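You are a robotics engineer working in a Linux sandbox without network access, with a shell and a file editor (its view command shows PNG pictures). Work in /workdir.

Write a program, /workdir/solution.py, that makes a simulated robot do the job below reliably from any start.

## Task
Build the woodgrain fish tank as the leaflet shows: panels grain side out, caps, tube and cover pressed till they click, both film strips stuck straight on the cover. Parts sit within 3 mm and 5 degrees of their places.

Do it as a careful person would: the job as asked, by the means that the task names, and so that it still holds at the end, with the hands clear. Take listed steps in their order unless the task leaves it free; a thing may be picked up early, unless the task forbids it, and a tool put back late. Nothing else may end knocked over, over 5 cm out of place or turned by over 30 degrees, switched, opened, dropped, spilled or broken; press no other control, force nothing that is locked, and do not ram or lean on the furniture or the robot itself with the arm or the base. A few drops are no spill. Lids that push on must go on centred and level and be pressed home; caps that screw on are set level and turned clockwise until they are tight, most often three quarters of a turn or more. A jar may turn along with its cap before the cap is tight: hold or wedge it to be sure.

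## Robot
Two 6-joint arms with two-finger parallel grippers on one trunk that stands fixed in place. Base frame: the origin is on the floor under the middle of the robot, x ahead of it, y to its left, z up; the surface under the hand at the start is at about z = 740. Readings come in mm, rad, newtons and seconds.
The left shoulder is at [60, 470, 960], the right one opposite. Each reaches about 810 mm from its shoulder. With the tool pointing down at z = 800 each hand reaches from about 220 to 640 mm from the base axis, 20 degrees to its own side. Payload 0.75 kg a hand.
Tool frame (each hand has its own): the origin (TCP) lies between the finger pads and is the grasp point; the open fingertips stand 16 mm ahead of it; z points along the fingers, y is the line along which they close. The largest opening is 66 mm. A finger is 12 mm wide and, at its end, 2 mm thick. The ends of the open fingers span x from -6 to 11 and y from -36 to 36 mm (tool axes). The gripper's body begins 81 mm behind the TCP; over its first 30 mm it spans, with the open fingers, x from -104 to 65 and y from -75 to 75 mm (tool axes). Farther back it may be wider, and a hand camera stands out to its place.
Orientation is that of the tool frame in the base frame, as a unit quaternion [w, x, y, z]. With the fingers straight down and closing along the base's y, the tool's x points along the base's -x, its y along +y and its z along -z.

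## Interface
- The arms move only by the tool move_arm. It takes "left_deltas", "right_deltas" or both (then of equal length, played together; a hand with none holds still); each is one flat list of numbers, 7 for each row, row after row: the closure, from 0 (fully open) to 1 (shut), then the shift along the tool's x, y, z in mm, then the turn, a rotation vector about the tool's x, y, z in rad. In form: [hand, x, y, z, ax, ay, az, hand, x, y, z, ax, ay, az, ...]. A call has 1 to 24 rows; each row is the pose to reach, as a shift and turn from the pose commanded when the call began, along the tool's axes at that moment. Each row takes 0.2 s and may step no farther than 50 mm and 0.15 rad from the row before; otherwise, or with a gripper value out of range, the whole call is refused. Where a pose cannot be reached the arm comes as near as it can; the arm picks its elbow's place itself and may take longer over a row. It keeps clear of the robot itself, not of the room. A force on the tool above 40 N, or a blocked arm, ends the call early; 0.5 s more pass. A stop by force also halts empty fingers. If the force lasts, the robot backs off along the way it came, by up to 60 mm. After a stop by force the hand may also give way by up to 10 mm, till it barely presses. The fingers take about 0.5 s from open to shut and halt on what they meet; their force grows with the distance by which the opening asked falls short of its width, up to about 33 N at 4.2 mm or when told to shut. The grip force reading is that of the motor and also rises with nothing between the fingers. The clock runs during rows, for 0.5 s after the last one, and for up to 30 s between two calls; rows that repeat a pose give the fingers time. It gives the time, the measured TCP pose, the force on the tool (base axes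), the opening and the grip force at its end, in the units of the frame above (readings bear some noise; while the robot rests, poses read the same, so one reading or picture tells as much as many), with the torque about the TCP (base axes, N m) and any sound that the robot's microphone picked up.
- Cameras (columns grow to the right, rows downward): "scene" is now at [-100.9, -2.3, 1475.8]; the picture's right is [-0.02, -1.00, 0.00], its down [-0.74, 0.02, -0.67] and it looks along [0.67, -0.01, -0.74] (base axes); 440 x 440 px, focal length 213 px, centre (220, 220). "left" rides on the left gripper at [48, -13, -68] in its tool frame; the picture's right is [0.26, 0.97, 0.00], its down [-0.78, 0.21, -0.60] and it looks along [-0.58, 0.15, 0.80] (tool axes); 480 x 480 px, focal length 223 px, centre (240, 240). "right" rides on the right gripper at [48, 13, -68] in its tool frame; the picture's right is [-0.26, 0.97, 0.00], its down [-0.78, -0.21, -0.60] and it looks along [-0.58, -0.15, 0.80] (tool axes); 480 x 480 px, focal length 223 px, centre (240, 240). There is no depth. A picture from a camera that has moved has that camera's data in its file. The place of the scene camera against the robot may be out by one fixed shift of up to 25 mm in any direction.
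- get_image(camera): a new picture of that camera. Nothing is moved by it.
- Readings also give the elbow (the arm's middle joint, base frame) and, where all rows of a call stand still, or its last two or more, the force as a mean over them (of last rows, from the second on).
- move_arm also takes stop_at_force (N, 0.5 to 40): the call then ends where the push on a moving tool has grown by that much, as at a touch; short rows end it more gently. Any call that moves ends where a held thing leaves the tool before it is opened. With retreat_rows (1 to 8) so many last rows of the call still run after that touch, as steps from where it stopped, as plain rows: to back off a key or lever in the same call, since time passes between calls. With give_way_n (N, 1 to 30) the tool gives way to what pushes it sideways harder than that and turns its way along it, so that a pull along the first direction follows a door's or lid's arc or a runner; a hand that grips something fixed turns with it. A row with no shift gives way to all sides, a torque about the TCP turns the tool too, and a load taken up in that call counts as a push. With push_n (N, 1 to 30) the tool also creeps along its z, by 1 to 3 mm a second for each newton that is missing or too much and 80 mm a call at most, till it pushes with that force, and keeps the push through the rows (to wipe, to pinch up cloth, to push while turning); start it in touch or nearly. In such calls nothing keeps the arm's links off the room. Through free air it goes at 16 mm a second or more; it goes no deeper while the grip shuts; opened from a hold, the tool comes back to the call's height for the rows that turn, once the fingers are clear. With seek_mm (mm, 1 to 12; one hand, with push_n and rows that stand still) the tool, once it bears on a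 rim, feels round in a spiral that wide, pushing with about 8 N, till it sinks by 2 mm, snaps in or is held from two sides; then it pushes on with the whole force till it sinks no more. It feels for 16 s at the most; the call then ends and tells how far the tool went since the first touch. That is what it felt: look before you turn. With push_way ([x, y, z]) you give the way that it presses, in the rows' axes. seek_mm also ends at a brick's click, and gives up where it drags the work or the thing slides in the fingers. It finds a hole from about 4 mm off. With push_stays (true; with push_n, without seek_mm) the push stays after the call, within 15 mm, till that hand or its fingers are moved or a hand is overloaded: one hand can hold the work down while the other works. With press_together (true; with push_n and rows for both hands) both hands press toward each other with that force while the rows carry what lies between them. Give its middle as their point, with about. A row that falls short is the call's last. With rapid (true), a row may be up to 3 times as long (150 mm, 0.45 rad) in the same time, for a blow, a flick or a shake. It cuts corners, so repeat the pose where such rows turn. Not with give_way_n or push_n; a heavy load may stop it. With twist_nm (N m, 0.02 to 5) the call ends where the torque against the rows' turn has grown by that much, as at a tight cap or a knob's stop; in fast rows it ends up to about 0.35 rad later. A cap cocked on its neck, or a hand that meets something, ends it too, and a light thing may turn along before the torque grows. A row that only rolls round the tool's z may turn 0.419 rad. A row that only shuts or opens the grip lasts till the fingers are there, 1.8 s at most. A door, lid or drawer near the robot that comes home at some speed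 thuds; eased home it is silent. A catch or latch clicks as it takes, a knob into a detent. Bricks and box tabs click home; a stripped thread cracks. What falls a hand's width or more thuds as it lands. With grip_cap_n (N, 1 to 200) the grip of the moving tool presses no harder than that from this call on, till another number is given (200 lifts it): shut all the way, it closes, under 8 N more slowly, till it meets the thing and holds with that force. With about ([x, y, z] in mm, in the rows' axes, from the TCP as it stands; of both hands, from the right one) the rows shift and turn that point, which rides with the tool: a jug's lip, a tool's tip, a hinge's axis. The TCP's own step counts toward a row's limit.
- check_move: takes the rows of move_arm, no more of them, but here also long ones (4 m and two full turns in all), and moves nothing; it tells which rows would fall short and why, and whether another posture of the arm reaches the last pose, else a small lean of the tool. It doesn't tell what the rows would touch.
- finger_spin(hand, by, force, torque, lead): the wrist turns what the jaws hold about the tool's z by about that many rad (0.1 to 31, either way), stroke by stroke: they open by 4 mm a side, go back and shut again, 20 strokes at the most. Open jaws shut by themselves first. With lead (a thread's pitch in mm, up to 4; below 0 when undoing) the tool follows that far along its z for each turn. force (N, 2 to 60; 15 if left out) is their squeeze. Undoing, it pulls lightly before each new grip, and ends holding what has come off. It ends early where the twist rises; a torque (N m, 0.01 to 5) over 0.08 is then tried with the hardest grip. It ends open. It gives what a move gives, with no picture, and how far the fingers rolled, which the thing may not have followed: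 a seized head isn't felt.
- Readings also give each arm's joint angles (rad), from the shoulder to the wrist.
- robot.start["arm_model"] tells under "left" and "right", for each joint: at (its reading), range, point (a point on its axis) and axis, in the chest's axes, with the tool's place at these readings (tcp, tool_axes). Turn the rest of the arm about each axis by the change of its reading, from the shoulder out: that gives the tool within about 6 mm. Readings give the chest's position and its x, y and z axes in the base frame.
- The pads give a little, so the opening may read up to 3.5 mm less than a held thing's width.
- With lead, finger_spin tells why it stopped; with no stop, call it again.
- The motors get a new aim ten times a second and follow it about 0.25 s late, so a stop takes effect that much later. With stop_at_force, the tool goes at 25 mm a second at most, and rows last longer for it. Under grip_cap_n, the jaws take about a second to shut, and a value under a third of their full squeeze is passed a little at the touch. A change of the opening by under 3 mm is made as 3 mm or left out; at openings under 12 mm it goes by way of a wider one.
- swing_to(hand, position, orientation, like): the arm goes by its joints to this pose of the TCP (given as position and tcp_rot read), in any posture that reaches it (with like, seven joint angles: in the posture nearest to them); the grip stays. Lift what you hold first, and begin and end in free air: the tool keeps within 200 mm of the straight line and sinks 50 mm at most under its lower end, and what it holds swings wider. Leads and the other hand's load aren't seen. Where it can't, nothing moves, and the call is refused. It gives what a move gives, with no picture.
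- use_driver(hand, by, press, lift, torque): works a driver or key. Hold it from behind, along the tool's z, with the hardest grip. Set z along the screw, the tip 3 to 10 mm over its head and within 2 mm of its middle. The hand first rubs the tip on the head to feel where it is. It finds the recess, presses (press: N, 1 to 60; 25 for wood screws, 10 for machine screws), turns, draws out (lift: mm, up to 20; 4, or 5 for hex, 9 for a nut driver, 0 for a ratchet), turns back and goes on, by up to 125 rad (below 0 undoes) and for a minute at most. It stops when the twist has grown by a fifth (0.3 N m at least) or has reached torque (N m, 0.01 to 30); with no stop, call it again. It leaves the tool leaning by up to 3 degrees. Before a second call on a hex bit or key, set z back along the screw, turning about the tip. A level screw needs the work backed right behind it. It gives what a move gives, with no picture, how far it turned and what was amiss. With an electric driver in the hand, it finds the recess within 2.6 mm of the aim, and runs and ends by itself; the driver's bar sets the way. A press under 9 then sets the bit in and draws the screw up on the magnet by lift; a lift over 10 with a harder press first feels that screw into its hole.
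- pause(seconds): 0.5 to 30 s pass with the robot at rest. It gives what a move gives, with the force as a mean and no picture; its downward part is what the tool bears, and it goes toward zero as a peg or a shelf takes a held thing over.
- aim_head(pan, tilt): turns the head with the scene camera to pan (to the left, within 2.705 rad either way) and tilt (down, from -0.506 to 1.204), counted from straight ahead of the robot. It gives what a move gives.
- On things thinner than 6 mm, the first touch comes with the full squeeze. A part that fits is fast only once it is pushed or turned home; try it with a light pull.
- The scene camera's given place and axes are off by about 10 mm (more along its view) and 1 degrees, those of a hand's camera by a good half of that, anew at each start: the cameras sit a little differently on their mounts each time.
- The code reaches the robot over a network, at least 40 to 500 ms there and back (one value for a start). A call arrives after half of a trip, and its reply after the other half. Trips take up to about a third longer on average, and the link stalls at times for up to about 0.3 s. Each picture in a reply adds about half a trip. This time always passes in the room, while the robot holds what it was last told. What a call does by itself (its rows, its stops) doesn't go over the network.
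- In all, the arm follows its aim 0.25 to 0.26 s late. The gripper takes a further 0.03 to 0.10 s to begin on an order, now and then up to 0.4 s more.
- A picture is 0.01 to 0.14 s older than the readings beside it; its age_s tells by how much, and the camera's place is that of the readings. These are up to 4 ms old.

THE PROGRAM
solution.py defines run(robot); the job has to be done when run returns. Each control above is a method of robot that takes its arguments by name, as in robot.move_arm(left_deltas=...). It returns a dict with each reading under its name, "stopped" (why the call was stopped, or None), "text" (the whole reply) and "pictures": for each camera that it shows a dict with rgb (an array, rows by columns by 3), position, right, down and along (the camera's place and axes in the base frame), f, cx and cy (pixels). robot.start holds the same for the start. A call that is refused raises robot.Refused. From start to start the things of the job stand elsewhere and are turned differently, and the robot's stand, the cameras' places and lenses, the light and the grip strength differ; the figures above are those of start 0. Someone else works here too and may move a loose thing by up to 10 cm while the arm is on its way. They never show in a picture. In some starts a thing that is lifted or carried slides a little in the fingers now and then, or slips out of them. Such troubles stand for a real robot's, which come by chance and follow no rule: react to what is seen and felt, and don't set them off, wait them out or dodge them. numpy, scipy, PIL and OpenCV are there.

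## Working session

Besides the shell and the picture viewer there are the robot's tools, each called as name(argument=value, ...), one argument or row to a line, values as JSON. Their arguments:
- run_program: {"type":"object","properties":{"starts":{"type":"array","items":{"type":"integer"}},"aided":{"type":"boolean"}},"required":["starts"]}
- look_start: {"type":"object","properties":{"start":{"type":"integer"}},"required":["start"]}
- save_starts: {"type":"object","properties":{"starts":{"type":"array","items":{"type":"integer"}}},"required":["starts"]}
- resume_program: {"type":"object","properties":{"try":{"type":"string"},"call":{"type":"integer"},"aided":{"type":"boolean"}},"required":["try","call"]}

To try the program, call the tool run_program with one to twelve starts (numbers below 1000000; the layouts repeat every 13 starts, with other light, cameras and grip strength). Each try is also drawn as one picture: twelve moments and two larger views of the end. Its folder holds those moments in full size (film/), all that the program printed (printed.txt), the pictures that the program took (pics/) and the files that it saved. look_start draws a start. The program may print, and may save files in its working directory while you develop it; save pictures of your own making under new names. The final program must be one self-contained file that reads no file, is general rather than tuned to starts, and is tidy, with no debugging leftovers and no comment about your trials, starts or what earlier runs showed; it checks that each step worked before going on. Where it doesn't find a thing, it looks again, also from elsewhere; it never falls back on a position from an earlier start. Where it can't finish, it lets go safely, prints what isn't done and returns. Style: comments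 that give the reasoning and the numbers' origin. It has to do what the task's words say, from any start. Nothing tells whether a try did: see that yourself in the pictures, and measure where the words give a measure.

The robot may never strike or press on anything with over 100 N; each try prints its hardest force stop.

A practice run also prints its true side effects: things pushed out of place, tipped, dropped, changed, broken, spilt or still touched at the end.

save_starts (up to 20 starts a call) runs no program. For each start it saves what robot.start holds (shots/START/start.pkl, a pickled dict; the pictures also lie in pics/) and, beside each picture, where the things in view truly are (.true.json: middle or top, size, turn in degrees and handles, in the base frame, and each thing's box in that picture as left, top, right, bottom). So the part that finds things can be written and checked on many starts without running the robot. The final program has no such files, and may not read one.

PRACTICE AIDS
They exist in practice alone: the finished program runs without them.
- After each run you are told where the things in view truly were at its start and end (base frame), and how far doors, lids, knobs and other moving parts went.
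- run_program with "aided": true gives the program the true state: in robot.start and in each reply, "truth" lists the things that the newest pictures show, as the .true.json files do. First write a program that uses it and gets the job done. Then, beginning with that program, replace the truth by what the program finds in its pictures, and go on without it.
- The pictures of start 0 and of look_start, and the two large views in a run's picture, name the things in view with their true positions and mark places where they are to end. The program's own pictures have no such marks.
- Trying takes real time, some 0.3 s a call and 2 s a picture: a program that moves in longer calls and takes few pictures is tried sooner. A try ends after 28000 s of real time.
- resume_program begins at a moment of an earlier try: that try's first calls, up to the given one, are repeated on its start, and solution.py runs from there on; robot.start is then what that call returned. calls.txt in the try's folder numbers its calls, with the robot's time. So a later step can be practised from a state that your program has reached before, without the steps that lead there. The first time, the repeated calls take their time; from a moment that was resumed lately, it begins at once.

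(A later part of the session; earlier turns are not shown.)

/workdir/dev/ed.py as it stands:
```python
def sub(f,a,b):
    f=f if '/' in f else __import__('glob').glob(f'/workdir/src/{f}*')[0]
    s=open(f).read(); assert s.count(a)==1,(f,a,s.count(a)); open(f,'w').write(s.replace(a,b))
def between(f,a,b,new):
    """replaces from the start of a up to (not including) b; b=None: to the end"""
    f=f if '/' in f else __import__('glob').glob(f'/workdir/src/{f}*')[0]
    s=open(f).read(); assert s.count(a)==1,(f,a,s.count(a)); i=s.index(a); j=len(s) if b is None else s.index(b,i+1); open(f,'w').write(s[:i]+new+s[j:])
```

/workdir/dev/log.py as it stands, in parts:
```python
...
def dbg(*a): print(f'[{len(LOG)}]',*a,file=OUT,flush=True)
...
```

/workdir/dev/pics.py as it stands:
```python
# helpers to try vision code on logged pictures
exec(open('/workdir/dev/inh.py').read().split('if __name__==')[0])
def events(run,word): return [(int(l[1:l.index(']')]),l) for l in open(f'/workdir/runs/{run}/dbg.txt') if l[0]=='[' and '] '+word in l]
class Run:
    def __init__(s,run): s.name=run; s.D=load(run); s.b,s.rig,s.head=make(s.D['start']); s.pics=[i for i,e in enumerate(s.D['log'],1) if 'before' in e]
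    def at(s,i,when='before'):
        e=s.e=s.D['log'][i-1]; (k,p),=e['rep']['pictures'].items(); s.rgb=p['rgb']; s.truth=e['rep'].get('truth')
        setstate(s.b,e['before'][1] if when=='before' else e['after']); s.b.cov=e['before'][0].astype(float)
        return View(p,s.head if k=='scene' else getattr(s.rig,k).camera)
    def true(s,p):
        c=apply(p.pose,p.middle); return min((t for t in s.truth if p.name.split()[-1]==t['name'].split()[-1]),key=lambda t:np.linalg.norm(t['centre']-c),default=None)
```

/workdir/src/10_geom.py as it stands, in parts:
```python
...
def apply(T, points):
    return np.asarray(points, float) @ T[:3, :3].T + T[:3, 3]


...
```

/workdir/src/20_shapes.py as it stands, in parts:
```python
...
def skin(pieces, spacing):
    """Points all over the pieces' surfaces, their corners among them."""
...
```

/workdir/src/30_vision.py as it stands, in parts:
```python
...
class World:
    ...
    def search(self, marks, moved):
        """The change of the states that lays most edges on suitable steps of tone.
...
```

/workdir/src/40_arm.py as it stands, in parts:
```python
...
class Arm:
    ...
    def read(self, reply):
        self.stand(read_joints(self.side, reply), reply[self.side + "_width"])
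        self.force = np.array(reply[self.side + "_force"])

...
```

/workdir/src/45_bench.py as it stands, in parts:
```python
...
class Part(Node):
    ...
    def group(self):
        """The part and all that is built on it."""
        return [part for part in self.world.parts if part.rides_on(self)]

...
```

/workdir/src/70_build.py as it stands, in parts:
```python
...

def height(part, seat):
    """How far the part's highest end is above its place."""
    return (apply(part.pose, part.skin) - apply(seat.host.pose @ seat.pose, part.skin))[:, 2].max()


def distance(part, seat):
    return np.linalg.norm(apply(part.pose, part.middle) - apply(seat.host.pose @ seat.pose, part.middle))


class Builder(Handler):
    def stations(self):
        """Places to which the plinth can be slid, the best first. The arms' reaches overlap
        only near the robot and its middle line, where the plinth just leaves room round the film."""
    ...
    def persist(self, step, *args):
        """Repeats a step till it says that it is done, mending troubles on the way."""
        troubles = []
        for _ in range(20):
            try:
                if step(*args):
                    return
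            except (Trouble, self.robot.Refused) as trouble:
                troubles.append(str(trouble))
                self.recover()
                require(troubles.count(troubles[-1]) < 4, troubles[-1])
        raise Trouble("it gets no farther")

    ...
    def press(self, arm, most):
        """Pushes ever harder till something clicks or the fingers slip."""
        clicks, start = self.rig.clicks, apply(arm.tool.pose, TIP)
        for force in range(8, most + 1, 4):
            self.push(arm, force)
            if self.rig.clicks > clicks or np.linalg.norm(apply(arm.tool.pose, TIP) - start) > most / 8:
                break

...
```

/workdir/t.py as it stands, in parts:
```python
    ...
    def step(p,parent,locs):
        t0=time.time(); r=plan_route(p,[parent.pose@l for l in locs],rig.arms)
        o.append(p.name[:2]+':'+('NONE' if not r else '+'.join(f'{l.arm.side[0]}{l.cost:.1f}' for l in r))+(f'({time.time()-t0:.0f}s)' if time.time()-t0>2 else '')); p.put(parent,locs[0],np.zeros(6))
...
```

```bash
cd /workdir && sed -n 285,374p src/30_vision.py; cat src/40_arm.py
```

```text
        for node in self.nodes:
            node.nudge(change[node.states])

    def solids(self):
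        return [node for node in self.nodes if node.pieces and node.found]

    def marks(self, view, bodies, spacing=4.0):
        return Marks(view, bodies, [body for body in self.solids() if view.hands is None or not body.hand], spacing)

    def search(self, marks, moved):
        """The change of the states that lays most edges on suitable steps of tone.

        A cloud of guesses from the filter's own spread is drawn ever tighter round
        the best ones, on scores that are blurred ever less."""
        H = marks.slopes()
        values, vectors = np.linalg.eigh(self.cov)
        root = vectors * np.sqrt(np.maximum(values, 0))
        U, S, Vt = np.linalg.svd(H @ root, full_matrices=False)
        count = int(np.clip((S > np.sqrt(len(H))).sum(), 1, 8))
        U, S, Vt = U[:, :count], S[:count], Vt[:count]
        spread = S / np.sqrt(len(H))
        if np.linalg.norm(spread) < 1.2:
            return 0 * moved
        # The few edges that lie across the many count for more: they alone fix that direction.
        weights = marks.trust * (U ** 2).sum(1) ** 0.7
        reach = int(np.clip(4 * np.linalg.norm(spread), 8, 60))
        quality, rows, before = marks.matches(reach)[1], np.arange(len(H)), (H @ moved) @ U / S
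        guesses = self.random.normal(size=(1500, count)) * np.linspace(0, 1.3, 1500)[:, None]
        for blur in np.geomspace(max(spread[0] / 2.5, 1.5), 1.0, 7):
            ramp = np.arange(-int(2.5 * blur), int(2.5 * blur) + 1)
            scores = ndimage.grey_dilation(np.log(quality + 1e-4), structure=-0.5 * (ramp[None] / blur) ** 2)
            scores = np.pad(np.exp(scores), ((0, 0), (1, 1)))
            at = np.clip(np.rint(guesses @ (U * S).T).astype(int) + reach + 1, 0, 2 * reach + 2)
            total = scores[rows, at] @ weights / weights.sum() - 0.003 * ((guesses + before) ** 2).sum(1)
            best = guesses[np.argsort(-total)[:30]]
            jitter = self.random.normal(size=(600, count)) * np.minimum(blur / spread / np.sqrt(count), 0.6)
            guesses = np.vstack([best, np.tile(best, (20, 1)) + jitter])
        return root @ Vt.T @ best[0]

    def fit(self, view, bodies):
        """Updates the filter from the edges of these bodies. Gives each one's support:
        the share of its expected edge points that the picture shows, and their number."""
        moved = np.zeros(len(self.cov))
        identity = np.eye(len(moved))
        information = 0 * identity
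        # After a large step the marks lie beside other stretches of their edges, so the search is repeated.
        for _ in range(3):
            marks = self.marks(view, bodies, 6.0)
            if len(marks.owner) < 6:
                break
            change = self.search(marks, moved)
            small = np.abs(marks.slopes() @ change).max() < 5
            self.nudge(change)
            moved = moved + change
            if small:
                break
        for widths in ((3.0, 2.5, 2.0, 1.5), (1.5, 1.2, 1.0, 0.8), (0.8, 0.7)):
            marks = self.marks(view, bodies)
            if not len(marks.owner):
                break
            H = marks.slopes()
            place, quality = marks.matches(int(3 * widths[0]) + 1)
            change = 0 * moved
            for width in widths:
                miss = place - (H @ change)[:, None]
                pull = quality * np.exp(-0.5 * (miss / width) ** 2)
                total = pull.sum(1)
                # Errors along an edge go together, so a point counts as if it were
                # 1.2 pixels off, not the 0.2 that its own noise would give.
                weight = marks.trust * total / (total + 0.2) / max(1.2, width) ** 2
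                target = (pull * place).sum(1) / (total + 1e-9) + H @ moved
                information = H.T @ (H * weight[:, None])
                change = np.linalg.solve(identity + self.cov @ information, self.cov @ (H.T @ (weight * target))) - moved
            self.nudge(change)
            moved = moved + change
        cov = np.linalg.solve(identity + self.cov @ information, self.cov)
        self.cov = (cov + cov.T) / 2
        return self.support(view, bodies)

    def support(self, view, bodies, within=1.2):
        marks, supports = self.marks(view, bodies, within / 0.3), collections.defaultdict(lambda: (0.0, 0))
        if len(marks.owner):
            place, quality = marks.matches(int(within) + 1)
            found = ((np.abs(place) < within) & (quality > 0.3)).any(1)
            counts = np.bincount(marks.owner, marks.sure, len(bodies))
            shares = np.bincount(marks.owner, found & marks.sure, len(bodies)) / np.maximum(counts, 1)
            supports.update(zip(bodies, zip(shares, counts)))
        return supports


# ----------------------------------------------------------------------------
# Moving the arms. Paths are lists of true joint angles; the errors of the
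# readings and the joints' friction are added on the way to the command.
# ----------------------------------------------------------------------------

class Trouble(Exception):
    """A step went wrong in a way that a new look and a new plan may mend."""


def require(condition, complaint):
    if not condition:
        raise Trouble(complaint)


class Friction:
    """A joint stops short of its command by a bias (its load) plus half its dead band,
    signed by the way it came. A filter per joint learns both as the arm moves."""

    # Command less reading, in rad, for a stretched arm; the shoulder's shrinks with its load.
    TYPICAL = np.array([[0, 2.5], [-25, 21], [-5, 4], [0, 2], [-2.5, 2], [0, 2]]) * 1e-3
    SCATTER = 0.0025

    def __init__(self):
        self.state = self.TYPICAL.copy()
        self.drift = np.array([np.diag([0.002, 0.08 * half]) ** 2 for half in self.TYPICAL[:, 1]])
        self.cov = 9 * self.drift

    @staticmethod
    def load(q):
        lever = UPPER_ARM[2] * np.sin(q[1]) + UPPER_ARM[0] * np.cos(q[1]) + FOREARM * np.sin(q[1] + q[2])
        return np.array([1, 0.25 + lever / 700, 1, 1, 1, 1])

    def lag(self, q, way=0):
        return (self.state[:, 0] + way * self.state[:, 1]) * self.load(q)

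    def learn(self, q, lag, way, travel):
        self.cov += self.drift * min(travel + 0.03, 1.0)
        for j in np.flatnonzero(way):
            h = np.array([1, way[j]]) * self.load(q)[j]
            gain = self.cov[j] @ h / (h @ self.cov[j] @ h + self.SCATTER ** 2)
            self.state[j] += gain * (lag[j] - h @ self.state[j])
            self.cov[j] -= np.outer(gain, h @ self.cov[j])


OPEN, ROW_TIME = 66.0, 0.2
# The joints' ranges less a margin, cut short where the elbow or the wrist would come straight.
LIMITS = np.array([[-1.0, 2.0], [-1.0, 1.2], [0.45, 2.7], [-2.9, 2.9], [0.25, 2.12], [-2.97, 2.97]])
STIFFNESS = np.array([100, 350, 350, 60, 115, 30])  # N m / rad: read torque against command less reading
PARK = np.array([-0.35, -0.3, 1.9, 0, 1.54, 0])  # high up at the side, out of the scene camera's way


@functools.lru_cache(None)
def hand_points(side, opening):
    """Points all over a hand, and the room that each needs: none at the fingertips, 6 mm at the palm."""
    fingers = [skin(finger_shape(sign)[:2], 4) + [0, sign * opening / 2, 0] for sign in (1, -1)]
    roots = [skin(finger_shape(sign)[2:], 10) + [0, sign * opening / 2, 0] for sign in (1, -1)]
    points = np.vstack([*fingers, *roots, skin(palm_shape(side), 13)])
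    return points, np.minimum(0.08 * (16 - points[:, 2]), 6)


class Arm:
    def __init__(self, world, side):
        self.side, self.tool, self.friction = side, Tool(world, side), Friction()
        # The mount as the task gives it: 15 degrees round the tool, leaning in by 36.7 degrees.
        mount = turn(2, -15 * DEG * SIDE[side]) @ shift(49.2, 0, -68) @ turn(1, -36.7 * DEG) @ turn(2, 90 * DEG)
        self.camera = Node(world, side, self.tool, mount)
        self.camera.doubt([4, 4, 5, 0.5, 0.5, 0.5])
        self.fingers = [Fixture(world, "finger", self.tool, pieces=finger_shape(sign)) for sign in (1, -1)]
        self.limbs = [*self.fingers, Fixture(world, "palm", self.tool, pieces=palm_shape(side)),
                      Fixture(world, "forearm", self.tool, pieces=forearm_shape())]
        self.aim, self.opening, self.width, self.force = None, OPEN, OPEN, np.zeros(3)
        self.held = self.grasp = None

    def limb_frames(self, angles, opening):
        forearm = shift(z=-HAND) @ turn(2, SIDE[self.side] * angles[5]) @ turn(1, -angles[4])
        return [shift(y=opening / 2), shift(y=-opening / 2), np.eye(4), forearm]

    def stand(self, joints, width):
        self.tool.moved_to(joints)
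        self.width = width
        for limb, frame in zip(self.limbs, self.limb_frames(joints, width)):
            limb.local = frame

    def read(self, reply):
        self.stand(read_joints(self.side, reply), reply[self.side + "_width"])
        self.force = np.array(reply[self.side + "_force"])

    def feels(self, grasp):
        """Whether the shut fingers stand at the grasp's width; the pads give by up to 3.5 mm."""
        return max(grasp.width - 4.5, 0.3) < self.width < grasp.width + 2.5

    def pieces(self, angles, opening):
        pose = self.pose_at(angles)
        return [(piece, pose @ frame) for limb, frame in zip(self.limbs, self.limb_frames(angles, opening))
                for piece in limb.pieces]

    def cloud(self, angles, opening):
        """The hand and forearm as points with margins, in the tool's frame."""
        points, margins = hand_points(self.side, round(opening))
        bone = apply(self.limb_frames(angles, opening)[3], np.outer(np.linspace(0, -FOREARM, 8), EZ))
        return np.vstack([points, bone]), np.r_[margins, np.full(len(bone), 50)]

    def strain(self, angles):
        """Grows as a joint nears its limit, and is infinite beyond."""
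        readings = angles - self.tool.local[:6]
        room = np.minimum(readings - LIMITS[:, 0], LIMITS[:, 1] - readings)
        return np.where((room > 0).all(-1), 2 * np.exp(-room / 0.12).sum(-1), np.inf)

    def solve(self, pose):
        return inverse(self.side, inv(self.tool.origin) @ pose)

    def pose_at(self, angles):
        return self.tool.origin @ forward(self.side, angles)

    def line(self, *goals, steps=0):
        """The path of straight moves through these poses, each in so many steps or as many as it needs."""
        poses = []
        for start, goal in zip((self.tool.pose, *goals), goals):
            way = untwist(inv(start) @ goal)
            count = steps or int(max(np.linalg.norm(way[:3]) / 8, np.linalg.norm(way[3:]) / 0.08)) + 1
            poses += [start @ twist(way * (i + 1) / count) for i in range(count)]
        return list(self.solve(np.array(poses)))

    def reading_for(self, angles):
        return angles - self.tool.basis(angles - self.tool.local[:6]) @ self.tool.local

    def pushing(self, pose, force):
        """The command that bends the joints' springs so far that the hand, held at the pose, exerts the force."""
        q = self.reading_for(self.solve(pose))
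        torques = force @ jacobian(self.side, q, apply(forward(self.side, q), TIP))[:3] / 1000
        return q + self.friction.lag(q, np.clip(torques / 0.2, -1, 1)) + torques / STIFFNESS

    def rows(self, commands):
        origin = inv(forward(self.side, self.aim))
        return [float(value) for q in commands
                for value in (1 - self.opening / OPEN, *untwist(origin @ forward(self.side, q)))]


def strides(side, path):
    """The length of each step of a path. A radian of the hand's turn, or of any joint's,
    counts as 340 mm, as the limits for a row (50 mm, 0.15 rad) have it."""
    poses = [forward(side, q) for q in path]
    steps = np.array([untwist(inv(a) @ b) for a, b in zip(poses, poses[1:])])
    turns = np.maximum(np.linalg.norm(steps[:, 3:], axis=1), np.abs(np.diff(path, axis=0)).max(1))
    return np.maximum(np.linalg.norm(steps[:, :3], axis=1), 340 * turns) + 1e-6


def resample(path, places, ticks):
    return np.stack([np.interp(ticks, places, column) for column in path.T], 1)


class Rig:
    """The robot's two arms."""

    def __init__(self, robot, world):
        self.robot, self.clicks = robot, 0
        self.arms = self.left, self.right = [Arm(world, side) for side in SIDE]
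        self.take(robot.start)

    def other(self, arm):
        return self.right if arm is self.left else self.left

    def take(self, reply):
        for arm in self.arms:
            arm.read(reply)
        self.clicks += bool(re.search("heard:.*(snap|click)", reply["text"]))
        return reply

    def swing(self, arm, angles):
        """The one move to an absolute pose; after it the commanded pose is known."""
        pose = forward(arm.side, angles)
        self.take(self.robot.swing_to(hand=arm.side, position=pose[:3, 3].tolist(),
                                      orientation=np.roll(Rotation.from_matrix(pose[:3, :3]).as_quat(), 1).tolist(),
                                      like=np.insert(angles, 2, 0).tolist()))
        arm.aim = angles

    def command(self, tracks, **options):
        """Plays equally long lists of commanded joint angles, with rows put in where a step
        is too long for one. Tells whether they ran to their end."""
        tracks = {arm: np.array([arm.aim, *track]) for arm, track in tracks.items()}
        splits = np.max([strides(arm.side, track) for arm, track in tracks.items()], 0) // 47 + 1
        ticks = np.concatenate([i + np.arange(1, n + 1) / n for i, n in enumerate(splits)])
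        for first in range(0, len(ticks), 24):
            batch = {arm: resample(track, np.arange(len(track)), ticks[first:first + 24]) for arm, track in tracks.items()}
            rows = {arm.side + "_deltas": arm.rows(track) for arm, track in batch.items()}
            reply = self.take(self.robot.move_arm(**rows, **options))
            cut_short = reply["stopped"] or "out of reach" in reply["text"]
            for arm, track in batch.items():
                arm.aim = arm.tool.joints if cut_short else track[-1]
            if cut_short:
                return False
        return True

    def follow(self, paths, speed=210.0, free=True, **options):
        """Moves arms along their paths, point by point together (mm/s). `free` says that they touch nothing.

        The last command is held for two rows while the joints catch up, and then put in the
        middle of the dead band, where they stay put instead of creeping on."""
        paths = {arm: np.array([arm.tool.angles, *path]) for arm, path in paths.items()}
        places = np.r_[0, np.cumsum(np.max([strides(arm.side, path) for arm, path in paths.items()], 0))]
        count = int(places[-1] / (ROW_TIME * speed)) + 1
        tracks, wanted = {}, {}
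        for arm, path in paths.items():
            angles = resample(path, places, np.linspace(0, places[-1], count + 1))
            wanted[arm] = np.array([arm.reading_for(q) for q in angles])
            ways = np.clip(np.diff(wanted[arm], axis=0) * count / 0.001, -1, 1)
            track = [q + arm.friction.lag(q, way) for q, way in zip(wanted[arm][1:], ways)]
            tracks[arm] = track + [track[-1]] * 2 + [wanted[arm][-1] + arm.friction.lag(wanted[arm][-1])]
        done = self.command(tracks, **options)
        if done and free:
            for arm, q in wanted.items():
                way = np.sign(q[-1] - q[-2]) * (np.abs(q[-1] - q[-2]) * count > Friction.SCATTER)
                arm.friction.learn(q[-1], tracks[arm][-2] - arm.tool.joints, way, np.abs(q[-1] - q[0]).max())
        return done

    def grip(self, openings, **options):
        if any(arm.opening != opening for arm, opening in openings.items()):
            for arm, opening in openings.items():
                arm.opening = opening
            self.command({arm: [arm.aim] * 4 for arm in openings}, **options)
```

```bash
cd /workdir && cat src/75_film.py
```

```text
# ----------------------------------------------------------------------------
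# The film strips. They are limp, so each hand pinches one overhanging end by
# its faces and the two carry a strip between them.
# ----------------------------------------------------------------------------

BEND = 34.0  # degrees: the flattest that a hand can point with its palm clear of the board
BITE = 11.0  # how much of an end the pads take

# The strips' places on the cover: the middles of its flat top and of its slope.
FILM_PLACES = {"top": shift(11, 0, 30.5), "slope": shift(-17, 0, 19) @ turn(1, -np.pi / 4) @ shift(z=0.5)}

# Stages of a hand: its opening, and how far its lower finger is outward and upward of where it holds the end.
ABOVE, BESIDE, UNDER = (22, 18, 30), (22, 18, -13), (22, -0.5, -20)
# Fingers shut on the flat strip would drive it lengthwise, so the lower one first raises the end to their slant.
SHUTTING = ((22, 0, -2), (14, 0, -1), (6, 0, -1), (0, 0, 1))
# The hands come together as they rise, so that the strip peels off from both ends instead of being stretched.
PEELING = ((0, -4, 12), (0, -9, 24), (0, -12, 40), (0, -6, 55))
FACING, AWAY = (0, -1, 30), (6, 25, 17)


def end_pose(side, slant, way_round, opening, out, up):
    """The tool's pose against the strip. It may come at a slant, and with its camera on either side."""
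    end = turn(2, np.pi * (side == "right")) @ shift(0, FOLD + out, up) @ turn(0, BEND * DEG)
    return (end @ shift(0, TAB - BITE / 2, opening / 2) @ turn(2, slant * DEG) @ turn(0, np.pi / 2)
            @ turn(2, way_round * DEG) @ shift(z=BITE / 2 - TIP_CORNERS[0, 2]))


class Ends:
    """Both hands at the ends of one strip."""

    def __init__(self, rig, strip, place):
        self.rig, cover, room = rig, strip.world.cover, Room(standing(strip.world, strip))
        over = cover.pose @ FILM_PLACES["top"]
        self.route = [strip.pose, shift(z=over[2, 3] - strip.pose[2, 3]) @ strip.pose, over]
        stages = [(strip.pose, stage) for stage in (ABOVE, BESIDE, UNDER, SHUTTING[0])]
        stages += [(frame, PEELING[-1]) for frame in self.route]
        stages += [(cover.pose @ place, stage) for stage in (FACING, (AWAY[0], 0, 0), AWAY)]

        def cost(arm, way):
            angles = [arm.solve(frame @ end_pose(arm.side, *way, *stage)) for frame, stage in stages]
            if all(room.admits_arm(arm, q, stage[0]) for q, (_, stage) in zip(angles, stages)):
                return arm.strain(np.array(angles)).max() + abs(way[0]) / 20 + way[1] / 360
            return np.inf

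        self.offset = np.eye(4)  # how far from the planned spots the fingers shut
        self.strip, self.holding, self.laid, self.ways, self.trim = strip, set(), False, {}, np.zeros(6)
        for arm in rig.arms:
            least, self.ways[arm] = min((cost(arm, way), way) for way in itertools.product(range(-30, 31, 10), (0, 180)))
            require(np.isfinite(least), "no room for a hand at the film strip's end")

    def pose(self, arm, stage):
        return end_pose(arm.side, *self.ways[arm], *stage)

    def move(self, frames, stages, speed, free=True):
        """Takes the hands, in step, through these stages at these poses of the strip."""
        paths = {}
        for arm in self.rig.arms:
            arm.opening = stages[-1][0]
            paths[arm] = arm.line(*(frame @ self.pose(arm, stage) for frame in frames for stage in stages), steps=8)
            require(np.isfinite(arm.strain(np.array(paths[arm]))).all(), "out of reach")
        require(self.rig.follow(paths, speed, free), "stopped on the way")

    def halves(self):
        """Where the strip would be by each hand, if that holds it as planned."""
        return [arm.tool.pose @ inv(self.pose(arm, (0, 0, 0))) for arm in self.rig.arms]

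    def between(self):
        """The pose of the strip when it is taut between the hands."""
        halves = self.halves()
        left, right = apply(halves[0], FOLD * EY), apply(halves[1], -FOLD * EY)
        along = unit(left - right)
        across = unit(np.cross(along, sum(halves)[:3, 2]))
        pose = shift(*(left + right) / 2)
        pose[:3, :3] = np.column_stack([across, along, np.cross(across, along)])
        return pose

    def lower(self, frame, heights):
        """Brings the strip down taut, as slack would stick as a hump. Each hand aims 1.8 mm farther out
        than it is, for a pull of about 2 N. That also bends the arms aside, which each step trims out."""
        for height in heights:
            left, right = self.halves()
            out = (left - right)[:3, 3] @ frame[:3, 1] / 2 + 1.8
            self.move([frame @ twist(self.trim)], [(0, out, height)], 20, free=False)
            if height > 0:
                self.trim -= 0.6 * untwist(inv(frame @ shift(z=height)) @ self.between())


def touches(strip, arm, room):
    """Poses in which the shut fingertips touch the arm's half of the strip, every 22 mm."""
    spots = apply(strip.pose, np.outer(np.arange(0.5, 4) * TAB * SIDE[arm.side], EY) + 0.5 * EZ)

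    def poses_with(attitude):
        corners = apply(attitude, np.vstack([TIP_CORNERS + side * EY for side in (-2, 2)]))
        depths = -corners @ strip.pose[:3, 2]
        return np.array([shift(*spot - corners[depths > depths.max() - 1].mean(0)) @ attitude for spot in spots])

    def strain(poses):
        return arm.strain(arm.solve(shift(z=25) @ poses)).max()

    # Straight down, the hands don't reach so high; they lean toward their shoulders.
    axis = unit(np.cross(EZ, shoulder(arm.side) - spots[0]))
    attitudes = [twist([0, 0, 0, *lean * DEG * axis]) @ pose for lean in (25, 40) for pose in turned(turn(1, np.pi), 0, 360, 45)]
    for poses in sorted(map(poses_with, attitudes), key=strain):
        if all(room.admits_arm(arm, q, 0) for z in (25, 3) for q in arm.solve(shift(z=z) @ poses)):
            return poses
    raise Trouble("no way to press the film strip down")


class Finisher(Builder):
    ends = None  # the hands' hold on the strip in work

    def peel(self, strip, ends):
        arms = self.rig.arms
        self.rig.grip({arm: ABOVE[0] for arm in arms})
        for arm in arms:
            self.travel(arm, arm.solve(strip.pose @ ends.pose(arm, ABOVE)))
        for stage in (BESIDE, UNDER):
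            for arm in arms:
                self.look(arm.camera)
            require(strip.found, "the film strip has been moved")
            ends.move([strip.pose], [stage], 40)
        strip.found, ends.holding = False, set(arms)
        for stage in SHUTTING:
            ends.move([strip.pose], [stage], 25)
        ends.offset = flattened(inv(strip.pose) @ ends.between())
        for stage in PEELING:
            ends.move([strip.pose], [stage], 25, free=False)
        for other in self.bench.strips:
            other.doubt([0 if other.seated else 3] * 2 + [0] * 4)

    def see_strip(self, strip, pose, bend, sigmas):
        """Fits the strip from about that pose in both hands' cameras. Gives the share of its edges that they show."""
        cover = self.bench.cover
        strip.pieces, strip.found, strip.seated = strip_shape(bend), True, True
        strip.put(cover, inv(cover.pose) @ pose, sigmas)
        return tally(self.look(arm.camera).supports[strip] for arm in self.rig.arms)[0]

    def lay(self, strip, ends, place):
        """Till it is pressed, a strip comes off again easily; so one that lies askew is laid anew."""
        cover, rig, aim = self.bench.cover, self.rig, place @ ends.offset
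        ends.move(ends.route[1:], PEELING[-1:], 90)
        for last in (False, False, False, True):
            ends.move([cover.pose @ aim], [FACING], 50)
            ends.lower(cover.pose @ aim, (14, 10))
            self.see_strip(strip, ends.between(), BEND, [3, 0, 2, 0.5, 3, 1.5])
            ends.lower(cover.pose @ aim, (7, 4.5, 2.5, -1))
            # Only against the black cover does it show well: the table has its colour.
            share = self.see_strip(strip, cover.pose @ place, BEND, [3, 0, 0.3, 0.1, 0.3, 1.5])
            miss = flattened(inv(place) @ strip.local)
            if last or (share > 0.5 and abs(miss[0, 3]) + FOLD * abs(yaw_of(miss)) < 2.2):
                break
            ends.move([cover.pose @ aim], PEELING[:2], 20, free=False)
            if share > 0.5:
                aim = aim @ twist(-untwist(miss) / 2)  # about half of a miss is chance
        require(share > 0.3, "the film strip has slipped out")
        rig.command({arm: [arm.pushing(arm.tool.pose, np.zeros(3))] * 2 for arm in rig.arms})
        strip.pieces, ends.laid = strip_shape(0), True

    def release(self, ends, arm):
        """Opens a little and draws the lower finger out from under the strip's end."""
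        self.rig.grip({arm: AWAY[0]})
        away = arm.tool.pose @ inv(ends.pose(arm, (0, 0, 0))) @ ends.pose(arm, AWAY)
        self.rig.follow({arm: arm.line(away)}, 20, free=False)
        ends.holding.remove(arm)

    def take_back(self, ends):
        """Carries the strip back to where it lay. How it lies there, a search has to tell."""
        strip, board, home = ends.strip, self.bench.board, ends.route[0]
        strip.pieces, strip.found, strip.seated = strip_shape(DROOP), False, False
        strip.put(board, inv(board.pose) @ home, np.zeros(6))
        reached = np.argmin([np.linalg.norm((frame @ shift(z=PEELING[-1][2]) - ends.between())[:3, 3]) for frame in ends.route])
        with contextlib.suppress(Trouble):
            ends.move(ends.route[reached::-1], PEELING[-1:], 60, free=False)
            ends.move([home], PEELING[-2::-1] + SHUTTING[-1:], 25, free=False)

    def recover(self):
        """Hands that are left pinching a strip first let go of it, or they would tear it away."""
        ends = self.ends
        if ends and ends.holding:
            if not ends.laid:
                self.take_back(ends)
            for arm in list(ends.holding):
                self.release(ends, arm)
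        super().recover()

    def dab(self, strip, arm):
        """Presses the arm's half of the strip down with the shut fingertips, from the middle outward.

        On the slope the push leans only half as far as the face does, so that the tank doesn't tip."""
        way, poses = -unit(strip.pose[:3, 2] + EZ), touches(strip, arm, self.room(arm))
        self.rig.grip({arm: 0.0})
        self.travel(arm, arm.solve(shift(z=25) @ poses[0]))
        for last, pose in zip([poses[0], *poses], poses):
            self.rig.follow({arm: arm.line(shift(*-7 * way) @ last, shift(*-7 * way) @ pose, pose)}, 35, free=False)
            self.rig.command({arm: [arm.pushing(pose, force * way) for force in (4, 8, 8, 8)]})
        self.withdraw(arm, [-25 * way])

    def lay_film(self, place):
        """Takes the next step toward a strip laid at that place on the cover. Tells whether it is."""
        bench = self.bench
        self.take_stock(bench.plinth, *bench.strips)
        for arm in self.rig.arms:
            self.make_way_for(arm)
        strip = next((strip for strip in bench.strips if strip.found and not strip.seated), None)
        require(strip and bench.cover.found, "a part isn't in sight")
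        try:
            self.ends = Ends(self.rig, strip, place)
        except Trouble:
            self.place_plinth(lambda: Ends(self.rig, strip, place))
            return False
        self.peel(strip, self.ends)
        self.lay(strip, self.ends, place)
        return True

    def press_film(self, place):
        """The glue clings to a finger that is drawn out, and would drag the strip along. So one hand
        holds on while the other lets go and presses its half down."""
        ends, strip, arms = self.ends, self.ends.strip, self.rig.arms
        for arm in arms:
            if arm in ends.holding:
                self.release(ends, arm)
            if not ends.holding:
                self.make_way_for(arm)
            self.dab(strip, arm)
        self.rig.grip({arm: OPEN for arm in arms})
        self.bench.plinth.unsettle(1)
        share = self.see_strip(strip, self.bench.cover.pose @ place, 0, [2, 2, 0.2, 0.1, 0.3, 1])
        require(share > 0.4, "the film strip doesn't lie flat")
        return True
```

```bash
cd /workdir && cat > /tmp/e1.py <<'EOF'
exec(open('/workdir/dev/ed.py').read())
between('30','''        U, S, Vt = np.linalg.svd(H @ root, full_matrices=False)''','''        # The few edges that lie''','''        squares, ways = np.linalg.eigh(root.T @ (H.T @ H) @ root)
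        count = int(np.clip((squares > len(H)).sum(), 1, 8))
        S, ways = np.sqrt(np.abs(squares[::-1][:count])), root @ ways[:, ::-1][:, :count]
        spread = S / np.sqrt(len(H))
        if np.linalg.norm(spread) < 1.2:
            return 0 * moved
        U = H @ ways / S
''')
sub('30','return root @ Vt.T @ best[0]','return ways @ best[0]')
sub('70','''        for _ in range(20):
            try:
                if step(*args):
                    return
            except (Trouble, self.robot.Refused) as trouble:''','''        for _ in range(30):
            try:
                if step(*args):
                    return
            except (Trouble, self.robot.Refused, np.linalg.LinAlgError) as trouble:''')
sub('70','troubles.count(troubles[-1]) < 4','troubles.count(troubles[-1]) < 6')
sub('70','- start) > most / 8:','- start) > 3:')
between('70','def height(part, seat):','def distance(','''def height(part, seat):
    """How far the part's highest end is above its place."""
    return (apply(part.pose, part.skin) - apply(seat.host.pose @ seat.pose, part.skin))[:, 2].max()


def beside(part, seat):
    """Whether the part's foot has gone past its seat on the outside; a panel's would then be 7 mm off."""
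    foot = part.skin[part.skin[:, 2] < part.skin[:, 2].min() + 1]
    return np.linalg.norm((apply(part.pose, foot) - apply(seat.host.pose @ seat.pose, foot))[:, :2], axis=1).max() > 4.5


''')
EOF
python3 /tmp/e1.py; cat dev/rel.py | head -50; cat dev/near.py; cat dev/d.sh; cat dev/log.py
```

```text
# rel.py run a b: errors of the held part and of the plinth at each picture
exec(open('/workdir/dev/pics.py').read())
R=Run(sys.argv[1]); b=R.b
for i in R.pics:
    if not int(sys.argv[2])<=i<=int(sys.argv[3]): continue
    out=[]
    for w in ('before','after'):
        v=R.at(i,w)
        for p in [p for p in b.parts if p.hand]+[b.plinth]:
            t=R.true(p)
            if t: out.append(f"{p.name[:4]} {apply(p.pose,p.middle)-t['centre']} {(np.degrees(yaw_of(p.pose))-t['yaw']+45)%90-45:.1f}")
        out.append('|')
    print(i,v.camera.name[0],*out)
# near.py run calls..: the model's least gaps between each arm and other things
exec(open('/workdir/dev/pics.py').read())
def gaps(R,i):
    R.at(i,'after'); out=[]
    for e in R.D['log'][:i][::-1]:
        if 'left_width' in e['rep']: break
    for arm in R.rig.arms: arm.width=e['rep'][arm.side+'_width']
    for arm in R.rig.arms:
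        P=arm.cloud(arm.tool.angles,arm.width)[0]; W=apply(arm.tool.pose,P); r=np.r_[np.zeros(len(P)-8),np.full(8,42)]
        for nd in R.b.solids():
            if nd.hand is not arm.tool:
                d=np.min([(apply(inv(nd.pose),W)@pc.normals.T+pc.offsets).max(1)-r for pc in nd.pieces],0)
                out.append((round(d.min()),arm.side[0],nd.name+'*'*bool(nd.hand),P[d.argmin()].round().astype(int).tolist()))
    return sorted(out)
if __name__=='__main__':
    R=Run(sys.argv[1])
    for i in map(int,sys.argv[2:]): print(i,*gaps(R,i)[:7])
#!/bin/bash
# d.sh run [first call] [last call]: the debug log, shortened
awk -v a=${2:-0} -v b=${3:-99999} '/^\[/{n=substr($1,2)+0} n>=a && n<=b' /workdir/runs/$1/dbg.txt | grep -v '^ \|checkpoint\|^$' | sed 's/finger\* [0-9./]* \?//g; s/  */ /g' | cut -c1-190
# ---- development only ----
import pickle, time, traceback, sys
np.set_printoptions(precision=1, suppress=True, linewidth=200)
LOG=[]; OUT=open('dbg.txt','w')
def dbg(*a): print(f'[{len(LOG)}]',*a,file=OUT,flush=True)
def s6(T): return untwist(T)*[1,1,1,1/DEG,1/DEG,1/DEG]
class Spy:
    def __init__(s,r): s.r=r; s.start=r.start; s.Refused=r.Refused; s.truth=r.start.get('truth'); s.t=0
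    def __getattr__(s,n):
        def f(**kw):
            t=time.time(); rep=getattr(s.r,n)(**kw); s.t+=time.time()-t
            if rep.get('truth'): s.truth=rep['truth']
            LOG.append(dict(name=n,kw=kw,rep=dict(rep)))
            extra=[l for l in rep['text'].split('\n') if l and not l.startswith(('clock','left_','right_','chest','head pan','left joints','right joints','stops so far','stopped'))]
            if n!='get_image' and (extra or rep.get('stopped')): dbg('  >>',rep.get('stopped'),'|',' / '.join(extra)[:300])
            return rep
        return f
def note(**kw): LOG[-1].update(kw)
def snapshot(w): return [(w.nodes.index(n.parent) if n.parent else None,n.local.copy(),getattr(n,'joints',None),n.found) for n in w.nodes]
_fit=World.fit
def fit(w,view,bodies,*a,**k):
    e=view.entry if view.hands is None else None
    if e is not None and 'before' not in e: e['before']=(w.cov.astype(np.float32),snapshot(w))
    s=_fit(w,view,bodies,*a,**k)
    if e is not None: e['after']=snapshot(w)
    return s
World.fit=fit
_vi=View.__init__
def vi(v,*a): _vi(v,*a); v.entry=LOG[-1] if LOG and LOG[-1]['name']=='get_image' else None
View.__init__=vi
_look=Scout.look
def look(s,camera,*a,**k):
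    v=_look(s,camera,*a,**k); v.entry['after']=snapshot(s.bench); sh,n=tally(v.supports.values())
    dbg(f'  look {camera.name[0]} {sh:.2f}/{n:.0f}',*[f"{b.name}{'*' if b.hand else ''}{'' if b.found else '(LOST)'} {x[0]:.2f}/{x[1]:.0f}" for b,x in v.supports.items() if (x[1]>7 and x[0]<.7) or not b.found or (b.hand and b.name!='finger')])
    return v
Scout.look=look
def traced(cls,name,fmt=None):
    f=getattr(cls,name) if cls else globals()[name]
    def g(*a,**k):
        if not fmt: dbg(name,*[getattr(x,'name',None) or x.side for x in a if isinstance(x,(Node,Arm))]); return f(*a,**k)
        t=time.time(); r=f(*a,**k); dbg(name,fmt(r,*a),f'{time.time()-t:.0f}s' if time.time()-t>2 else ''); return r
    setattr(cls,name,g) if cls else globals().__setitem__(name,g)
traced(None,'find',lambda r,p,s:f'{p.name} {p.found} {s6(p.local).round()}')
traced(None,'plan_route',lambda r,p,*a:p.name+' '+' + '.join(f'{l.arm.side} {l.cost:.1f} at {l.grasp.pose[:3,3].round()} dir {l.grasp.pose[:3,2]} to {l.goal[:3,3].round()}' for l in r or []))
for _n in ('search','pick','slide','hand_over','set_down','insert','press_home','put_aside','inspect'): traced(Builder,_n)
traced(None,'height',lambda r,p,s:f'{r:.1f} at {s6(inv(s.host.pose@s.pose)@p.pose)} +-{uncertainty(p,s.host,p.world.cov):.1f}')
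traced(Builder,'push',lambda r,s,a,f,*m:f'{f} tip {apply(a.tool.pose,TIP)} force {a.force}')
traced(Finisher,'see_strip',lambda r,h,s,*a:f'{r} {min((s6(inv(p)@s.local) for p in FILM_PLACES.values()),key=np.linalg.norm)}')
traced(Ends,'__init__',lambda r,e,*a:list(e.ways.values()))
traced(Ends,'move',lambda r,e,f,s,*a:f'{s[-1]} {s6(inv(f[-1])@e.between())} {e.rig.left.force} {e.rig.right.force} {[(*map(int,t["centre"]),t["tilt"]) for t in e.rig.robot.truth or [] if "strip" in t["name"]]}')
traced(Finisher,'dab'); traced(Finisher,'take_back')
_ins=Builder.insert
def ins(s,a,seat): p=a.held; _ins(s,a,seat); dbg('SEATED',s6(inv(seat.host.pose@seat.pose)@p.pose))
Builder.insert=ins
_cm=Rig.command
def cm(s,tracks,**k): r=_cm(s,tracks,**k); note(aims={a.side:(a.aim,a.tool.joints) for a in tracks}); return r
Rig.command=cm
traced(Builder,'clasp',lambda r,s,a,p,g:f'{r} width {a.width} off {s6(p.local@g.pose)}')
_tr=Trouble.__init__
def tr(s,*a): _tr(s,*a); dbg('TROUBLE',*a)
Trouble.__init__=tr
def checkpoint(h,**more):
    w=h.bench; ix=lambda n: None if n is None else w.nodes.index(n)
    pickle.dump(dict(start=h.first,cov=w.cov,snap=snapshot(w),seated=[p.seated for p in w.parts],more=more,
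        arms=[(a.aim,a.opening,ix(a.held),a.grasp and tuple(a.grasp),a.friction.state,a.friction.cov) for a in h.rig.arms]),open(f'ck{len(LOG)}.pkl','wb')); dbg('checkpoint')
def builder(robot,cls=None):
    """a new one, or after resume_program the one of the checkpoint named in dev/resume.txt"""
    cls=cls or Builder
    if robot.start['clock']==0: h=cls(robot); h.first=dict(robot.start); h.more={}; return h
    import glob
    now=robot.start
    Cs={f:pickle.load(open('/workdir/runs/'+f,'rb')) for f in open('/workdir/dev/resume.txt').read().split()[::-1]}
    f=min(Cs,key=lambda f:max(np.abs(q-read_joints(s,now)).max() for s,q in zip(SIDE,[x[2] for x in Cs[f]['snap'] if x[2] is not None]))); C=Cs[f]
    robot.start=C['start']; h=cls(robot); h.first=C['start']; w=h.bench; w.cov=C['cov']; h.more=C['more']
    LOG.extend(dict(name='old',rep={}) for _ in range(int(f.split('ck')[-1][:-4])))
    for n,(par,loc,q,found) in zip(w.nodes,C['snap']):
        n.parent=None if par is None else w.nodes[par]; n.local=loc; n.found=found
        if q is not None: n.joints=q; n.weights=n.basis(q)
    for p,s in zip(w.parts,C['seated']): p.seated=s
    for a,(a.aim,a.opening,held,g,a.friction.state,a.friction.cov) in zip(h.rig.arms,C['arms']): a.held=None if held is None else w.nodes[held]; a.grasp=g and Grasp(*g)
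    h.rig.take(now); return h
def spied(f):
    def run(robot):
        r=Spy(robot); t=time.time()
        try: f(r)
        except Exception: print(traceback.format_exc()[-120:]); dbg(traceback.format_exc())
        finally:
            pickle.dump(dict(start=dict(r.start),log=LOG),open('log.pkl','wb'))
            print('calls',len(LOG),'pics',sum(l['name']=='get_image' for l in LOG),'real',round(time.time()-t),'in calls',round(r.t))
    return run
```

```bash
cd /workdir && python3 - <<'EOF'
import re,glob,numpy as np
for f in sorted(glob.glob('runs/02[4-9]*/dbg.txt')):
    step=''
    for l in open(f):
        if '=====' in l: step=l.split('=====')[1].split('clock')[0]
        m=re.search(r'height ([-\d.]+) at \[(.*?)\]',l)
        if m:
            v=np.array(m.group(2).split(),float)
            r=100 if 'long' in step else 60 if 'cap' not in step else 0
            d=np.hypot(abs(v[0])+r*abs(v[5])*np.pi/180,v[1])
            if d>3.2: print(f[5:-8],step,l.strip()[:90],round(d,1))
EOF
```

```text
026_start39  2 advance long panel  [73] height 41.3 at [-0.3  3.1 35.3 -3.4  1.3  0.7] +-1.6 3.5
026_start39  2 advance long panel  [78] height 41.9 at [-2.4  1.1 33.3 -4.9  1.5 -0.5] +-1.5 3.5
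026_start39  2 advance long panel  [88] height 42.2 at [-1.7 -0.1 26.  -9.2  0.8 -1.1] +-1.3 3.6
026_start39  2 advance long panel  [93] height 47.4 at [ -0.8  -2.4  25.2 -12.8   0.8  -1. ] +-5.2 3.5
026_start39  2 advance long panel  [98] height 50.6 at [-1.5  5.3 44.6 -3.4  1.  -0.4] +-1.0 5.7
026_start39  2 advance long panel  [103] height 61.2 at [-4.7  9.  58.5  1.5  1.8  0.1] +-0.9 10.2
026_start39  2 advance long panel  [108] height 61.5 at [-6.   8.5 58.6  1.6  1.8 -0.2] +-0.9 10.6
026_start39  2 advance long panel  [130] height 47.4 at [-1.1 -3.3 34.5 -7.4 -0.1 -0.2] +-1.0 3.6
026_start39  9 advance cap  [383] height 10.9 at [ 0.7 -7.6 10.7 -1.8  0.6 -0.4] +-1.3 7.6
026_start39  9 advance cap  [389] height 8.3 at [-1.6 -2.8  8.1 -1.3  0.9  0.3] +-1.3 3.2
026_start39  9 advance cap  [399] height 14.3 at [-1.9 -8.9 14.  -2.1 -0.7 -0.4] +-1.2 9.1
026_start39  9 advance cap  [405] height 8.6 at [-2.3 -2.7  8.5 -0.8  0.5 -0. ] +-1.2 3.5
026_start39  9 advance cap  [409] height 8.3 at [-1.8 -3.5  8.3  0.4  0.4 -0.7] +-1.2 3.9
026_start39  9 advance cap  [410] height 8.4 at [-2.  -3.5  8.2  0.4  0.9 -0.7] +-1.5 4.0
026_start39  9 advance cap  [415] height 11.9 at [-0.7 -3.9 11.7  0.1  1.3 -0.6] +-1.1 4.0
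026_start39  9 advance cap  [431] height 38.3 at [-10.6 -11.8  36.8   2.2  12.3  -1.4] +-2.7 15.9
026_start39  9 advance cap  [433] height 58.5 at [-19.6 -15.1  58.    1.2   3.5  -1.7] +-2.8 24.7
026_start39  9 advance cap  [435] height 62.5 at [-3.2 -3.  62.1 -2.4  1.7 -0.5] +-2.8 4.4
026_start39  9 advance cap  [439] height 62.7 at [ 2.7  2.7 62.5 -1.2  1.5  0.4] +-2.8 3.8
026_start39  9 advance cap  [441] height 62.5 at [ 3.6  2.4 62.3 -1.   1.6  0.4] +-2.8 4.3
026_start39  9 advance cap  [442] height 59.9 at [ 3.2  2.6 59.6 -0.9  1.8  0.4] +-2.6 4.1
026_start42  8 advance cap  [292] height 2.2 at [-1.4 -3.3  2.1 -0.8  0.   0.1] +-1.2 3.6
026_start42  9 advance cap  [320] height 9.2 at [ 0.7  3.7  9.   1.  -0.2  0.2] +-1.2 3.8
026_start43  7 advance cap  [225] height 8.6 at [ 0.3  4.   8.6  0.5 -0.  -0. ] +-0.9 4.0
027_start45  9 advance cap  [311] height 1.7 at [-3.4  2.5  1.6  0.3  0.9  0.1] +-1.1 4.2
027_start46  8 advance cap  [254] height 2.0 at [-1.  -3.6  1.9 -1.   0.3 -0.1] +-1.2 3.7
027_start46  8 advance cap  [294] height 2.4 at [ 5.1  8.6  2.2 -1.3  0.3 -1.8] +-1.8 10.0
027_start48  9 advance cap  [296] height 7.8 at [ 3.2  0.7  7.8 -0.3 -0.2 -0.5] +-1.1 3.3
027_start49  6 advance cap  [191] height 8.9 at [-4.  -1.6  8.8 -0.3  0.8 -0.1] +-1.5 4.3
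027_start50  9 advance cap  [306] height 2.3 at [-1.4 -4.6  2.1 -1.6  0.3 -0.3] +-1.4 4.8
027_start51  6 advance cap  [251] height 8.6 at [-1.5 -3.5  8.5 -0.5 -0.   0. ] +-1.0 3.8
027_start51  7 advance cap  [285] height 9.5 at [-3.6  0.9  9.4  0.6  0.7  0. ] +-1.2 3.7
027_start51  8 advance cap  [401] height 21.8 at [-3.5  9.7 21.4  1.9 -1.4  0.8] +-0.7 10.3
027_start51  8 advance cap  [403] height 21.3 at [-6.3  4.7 21.3 -0.2 -0.2  0.8] +-1.0 7.9
027_start51  8 advance cap  [405] height 21.5 at [-6.3  4.8 21.4 -0.4  0.3  0.9] +-1.0 7.9
027_start51  8 advance cap  [407] height 21.4 at [-6.   4.8 21.3 -0.4  0.2  0.9] +-1.1 7.7
027_start51  8 advance cap  [409] height 20.5 at [-4.3  4.2 20.4 -0.8  0.2  0.6] +-1.1 6.0
027_start51  8 advance cap  [411] height 20.2 at [-3.7  4.8 20.1 -0.9  0.3  0.5] +-1.2 6.1
027_start51  8 advance cap  [412] height 19.7 at [-3.6  6.1 19.5 -1.   0.5  0.5] +-1.0 7.1
027_start51  8 advance cap  [417] height 20.6 at [-1.5  8.  20.3  1.5 -1.1  0.6] +-1.2 8.1
027_start51  8 advance cap  [419] height 20.9 at [-4.   1.9 20.9 -0.2 -0.   0.5] +-1.3 4.4
027_start51  8 advance cap  [421] height 21.1 at [-4.   1.  21.  -0.4  0.3  0.5] +-1.3 4.1
027_start51  8 advance cap  [423] height 21.0 at [-3.   3.  20.9 -0.3  0.1  0.5] +-1.4 4.2
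027_start51  8 advance cap  [425] height 20.8 at [-2.5  2.8 20.7 -0.6  0.1  0.3] +-1.4 3.8
027_start51  8 advance cap  [427] height 20.3 at [-1.5  3.1 20.2 -0.5  0.3  0.3] +-1.4 3.4
027_start51  8 advance cap  [428] height 20.0 at [-1.8  2.9 19.8 -1.4  0.9  0.1] +-1.0 3.4
027_start51  8 advance cap  [433] height 19.9 at [ 1.5  5.3 19.8 -0.7  0.3  0.3] +-0.9 5.5
027_start51  8 advance cap  [444] height 20.1 at [ 2.7  1.9 19.9 -1.2  0.5 -0.1] +-1.0 3.3
027_start51  8 advance cap  [472] height 22.6 at [-3.8 14.1 22.1  2.7 -2.2  1. ] +-1.0 14.6
027_start51  8 advance cap  [474] height 23.6 at [-6.9  9.8 23.5  0.2 -0.4  0.9] +-1.4 12.0
027_start51  8 advance cap  [476] height 20.6 at [-6.7  3.  20.4 -0.5  0.6  0.8] +-1.4 7.3
027_start51  8 advance cap  [478] height 20.5 at [-3.6  2.7 20.4 -0.4  0.4  0.7] +-1.4 4.5
027_start51  8 advance cap  [480] height 20.7 at [-2.5  3.4 20.6 -0.1  0.4  0.7] +-1.4 4.2
027_start51  8 advance cap  [482] height 20.4 at [-2.6  2.2 20.3 -0.2  0.5  0.5] +-1.5 3.4
027_start51  8 advance cap  [483] height 20.4 at [-3.   2.3 20.3 -0.1  0.4  0.5] +-1.3 3.8
027_start51  8 advance cap  [488] height 20.0 at [ 1.8  4.9 19.9  0.7 -0.8  0.2] +-0.9 5.2
027_start51  8 advance cap  [490] height 19.3 at [-2.9  1.4 19.2 -0.2  0.1  0.1] +-1.1 3.2
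027_start51  8 advance cap  [504] height 19.6 at [ 2.8  1.9 19.5  0.4 -0.9  0.1] +-0.9 3.4
029_start53  6 advance cap  [242] height 1.5 at [ 1.4  3.8  1.4  0.5 -0.1 -0.1] +-1.1 4.0
029_start54  3 advance long panel  [101] height 40.4 at [-1.5 -3.9 39.9 -0.2 -0.5  0.5] +-0.7 4.6
029_start54  6 advance cap  [262] height 6.8 at [-1.4 -3.3  6.8 -0.4 -0.1 -0.3] +-1.1 3.6
029_start54  9 advance cap  [363] height 8.5 at [ 1.8  3.3  8.4  0.7 -0.3 -0.2] +-1.1 3.8
029_start55  3 advance long panel  [130] height 31.5 at [-6.  -0.2 27.   2.7 -0.1  0.1] +-0.8 6.2
029_start55  3 advance long panel  [133] height 1.1 at [-7.2 -3.1  0.5 -0.4  0.5  0. ] +-0.9 7.8
029_start55  10 advance tank  [456] height 42.0 at [-0.5  3.9 33.9  4.5 -0.3 -0.1] +-0.6 3.9
029_start55  10 advance tank  [458] height 24.0 at [-4.9 -2.9 22.3  0.9 -0.1 -1.1] +-1.1 6.7
029_start55  10 advance tank  [459] height 43.2 at [-2.6  8.6 24.6 10.5 -0.4 -0.8] +-0.6 9.3
```

```bash
cd /workdir && dev/d.sh 029_start55 118 135; python3 dev/near.py 029_start55 127 130; grep -h ">>" runs/029*/dbg.txt | sed 's/^\[[0-9]*\]//; s/[0-9.]\+/N/g' | cut -c1-150 | sort | uniq -c | sort -rn | head
```

```text
[119] clasp True width 2.7 off [ 0.3 0. -0.2 0. 0.1 0. ] 2s
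[121] look l 0.84/437 long panel* 0.75/173
[121] plan_route long panel left 0.5 at [-0. 31. 36.] dir [ 0. -0.1 -1. ] to [445. -1. 759.] 
[121] insert left
[123] look l 0.79/524 plinth 0.25/64 long panel* 0.74/176
[125] look r 0.90/485 long panel* 0.91/92
[127] look l 0.88/484 long panel* 0.83/172
[128] look r 0.91/511 long panel* 0.98/121
[130] look r 0.95/578 long panel* 0.99/172
[130] height 31.5 at [-6. -0.2 27. 2.7 -0.1 0.1] +-0.8 
[132] push 3 tip [437.8 26.3 785. ] force [ 1.6 -1.4 11.3] 
[133] look r 0.93/456 long panel* 0.99/105
[133] height 1.1 at [-7.2 -3.1 0.5 -0.4 0.5 0. ] +-0.9 
[134] push 0.15 tip [436.9 26. 785.2] force [-5.3 5.7 0.6] 
127 (45, 'l', 'film strip', [6, 2, 16]) (46, 'l', 'finger*', [-75, -42, -113]) (51, 'l', 'block', [6, 2, 16]) (51, 'r', 'palm*', [-6, -33, 16]) (53, 'l', 'finger*', [-20, -75, -100]) (60, 'l', 'plinth', [10, 2, 14]) (64, 'l', 'film strip', [1, -8, -2])
130 (30, 'l', 'film strip', [6, -2, 16]) (32, 'l', 'block', [6, -2, 16]) (37, 'l', 'finger*', [-30, -75, -118]) (46, 'r', 'palm*', [-6, -33, 16]) (48, 'l', 'plinth', [6, -2, 16]) (48, 'r', 'finger*', [-4, -33, 16]) (49, 'l', 'finger*', [-7, -75, -118])
     42    >> None | heard: snap
      1    >> stopped in row N (right hand): the held thing left the tool; the commanded pose is now the measured one | 
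      1    >> stopped in row N (left hand): the held thing left the tool; the commanded pose is now the measured one | heard: thud
      1    >> None | the left wrist leant on something, up to N N
```

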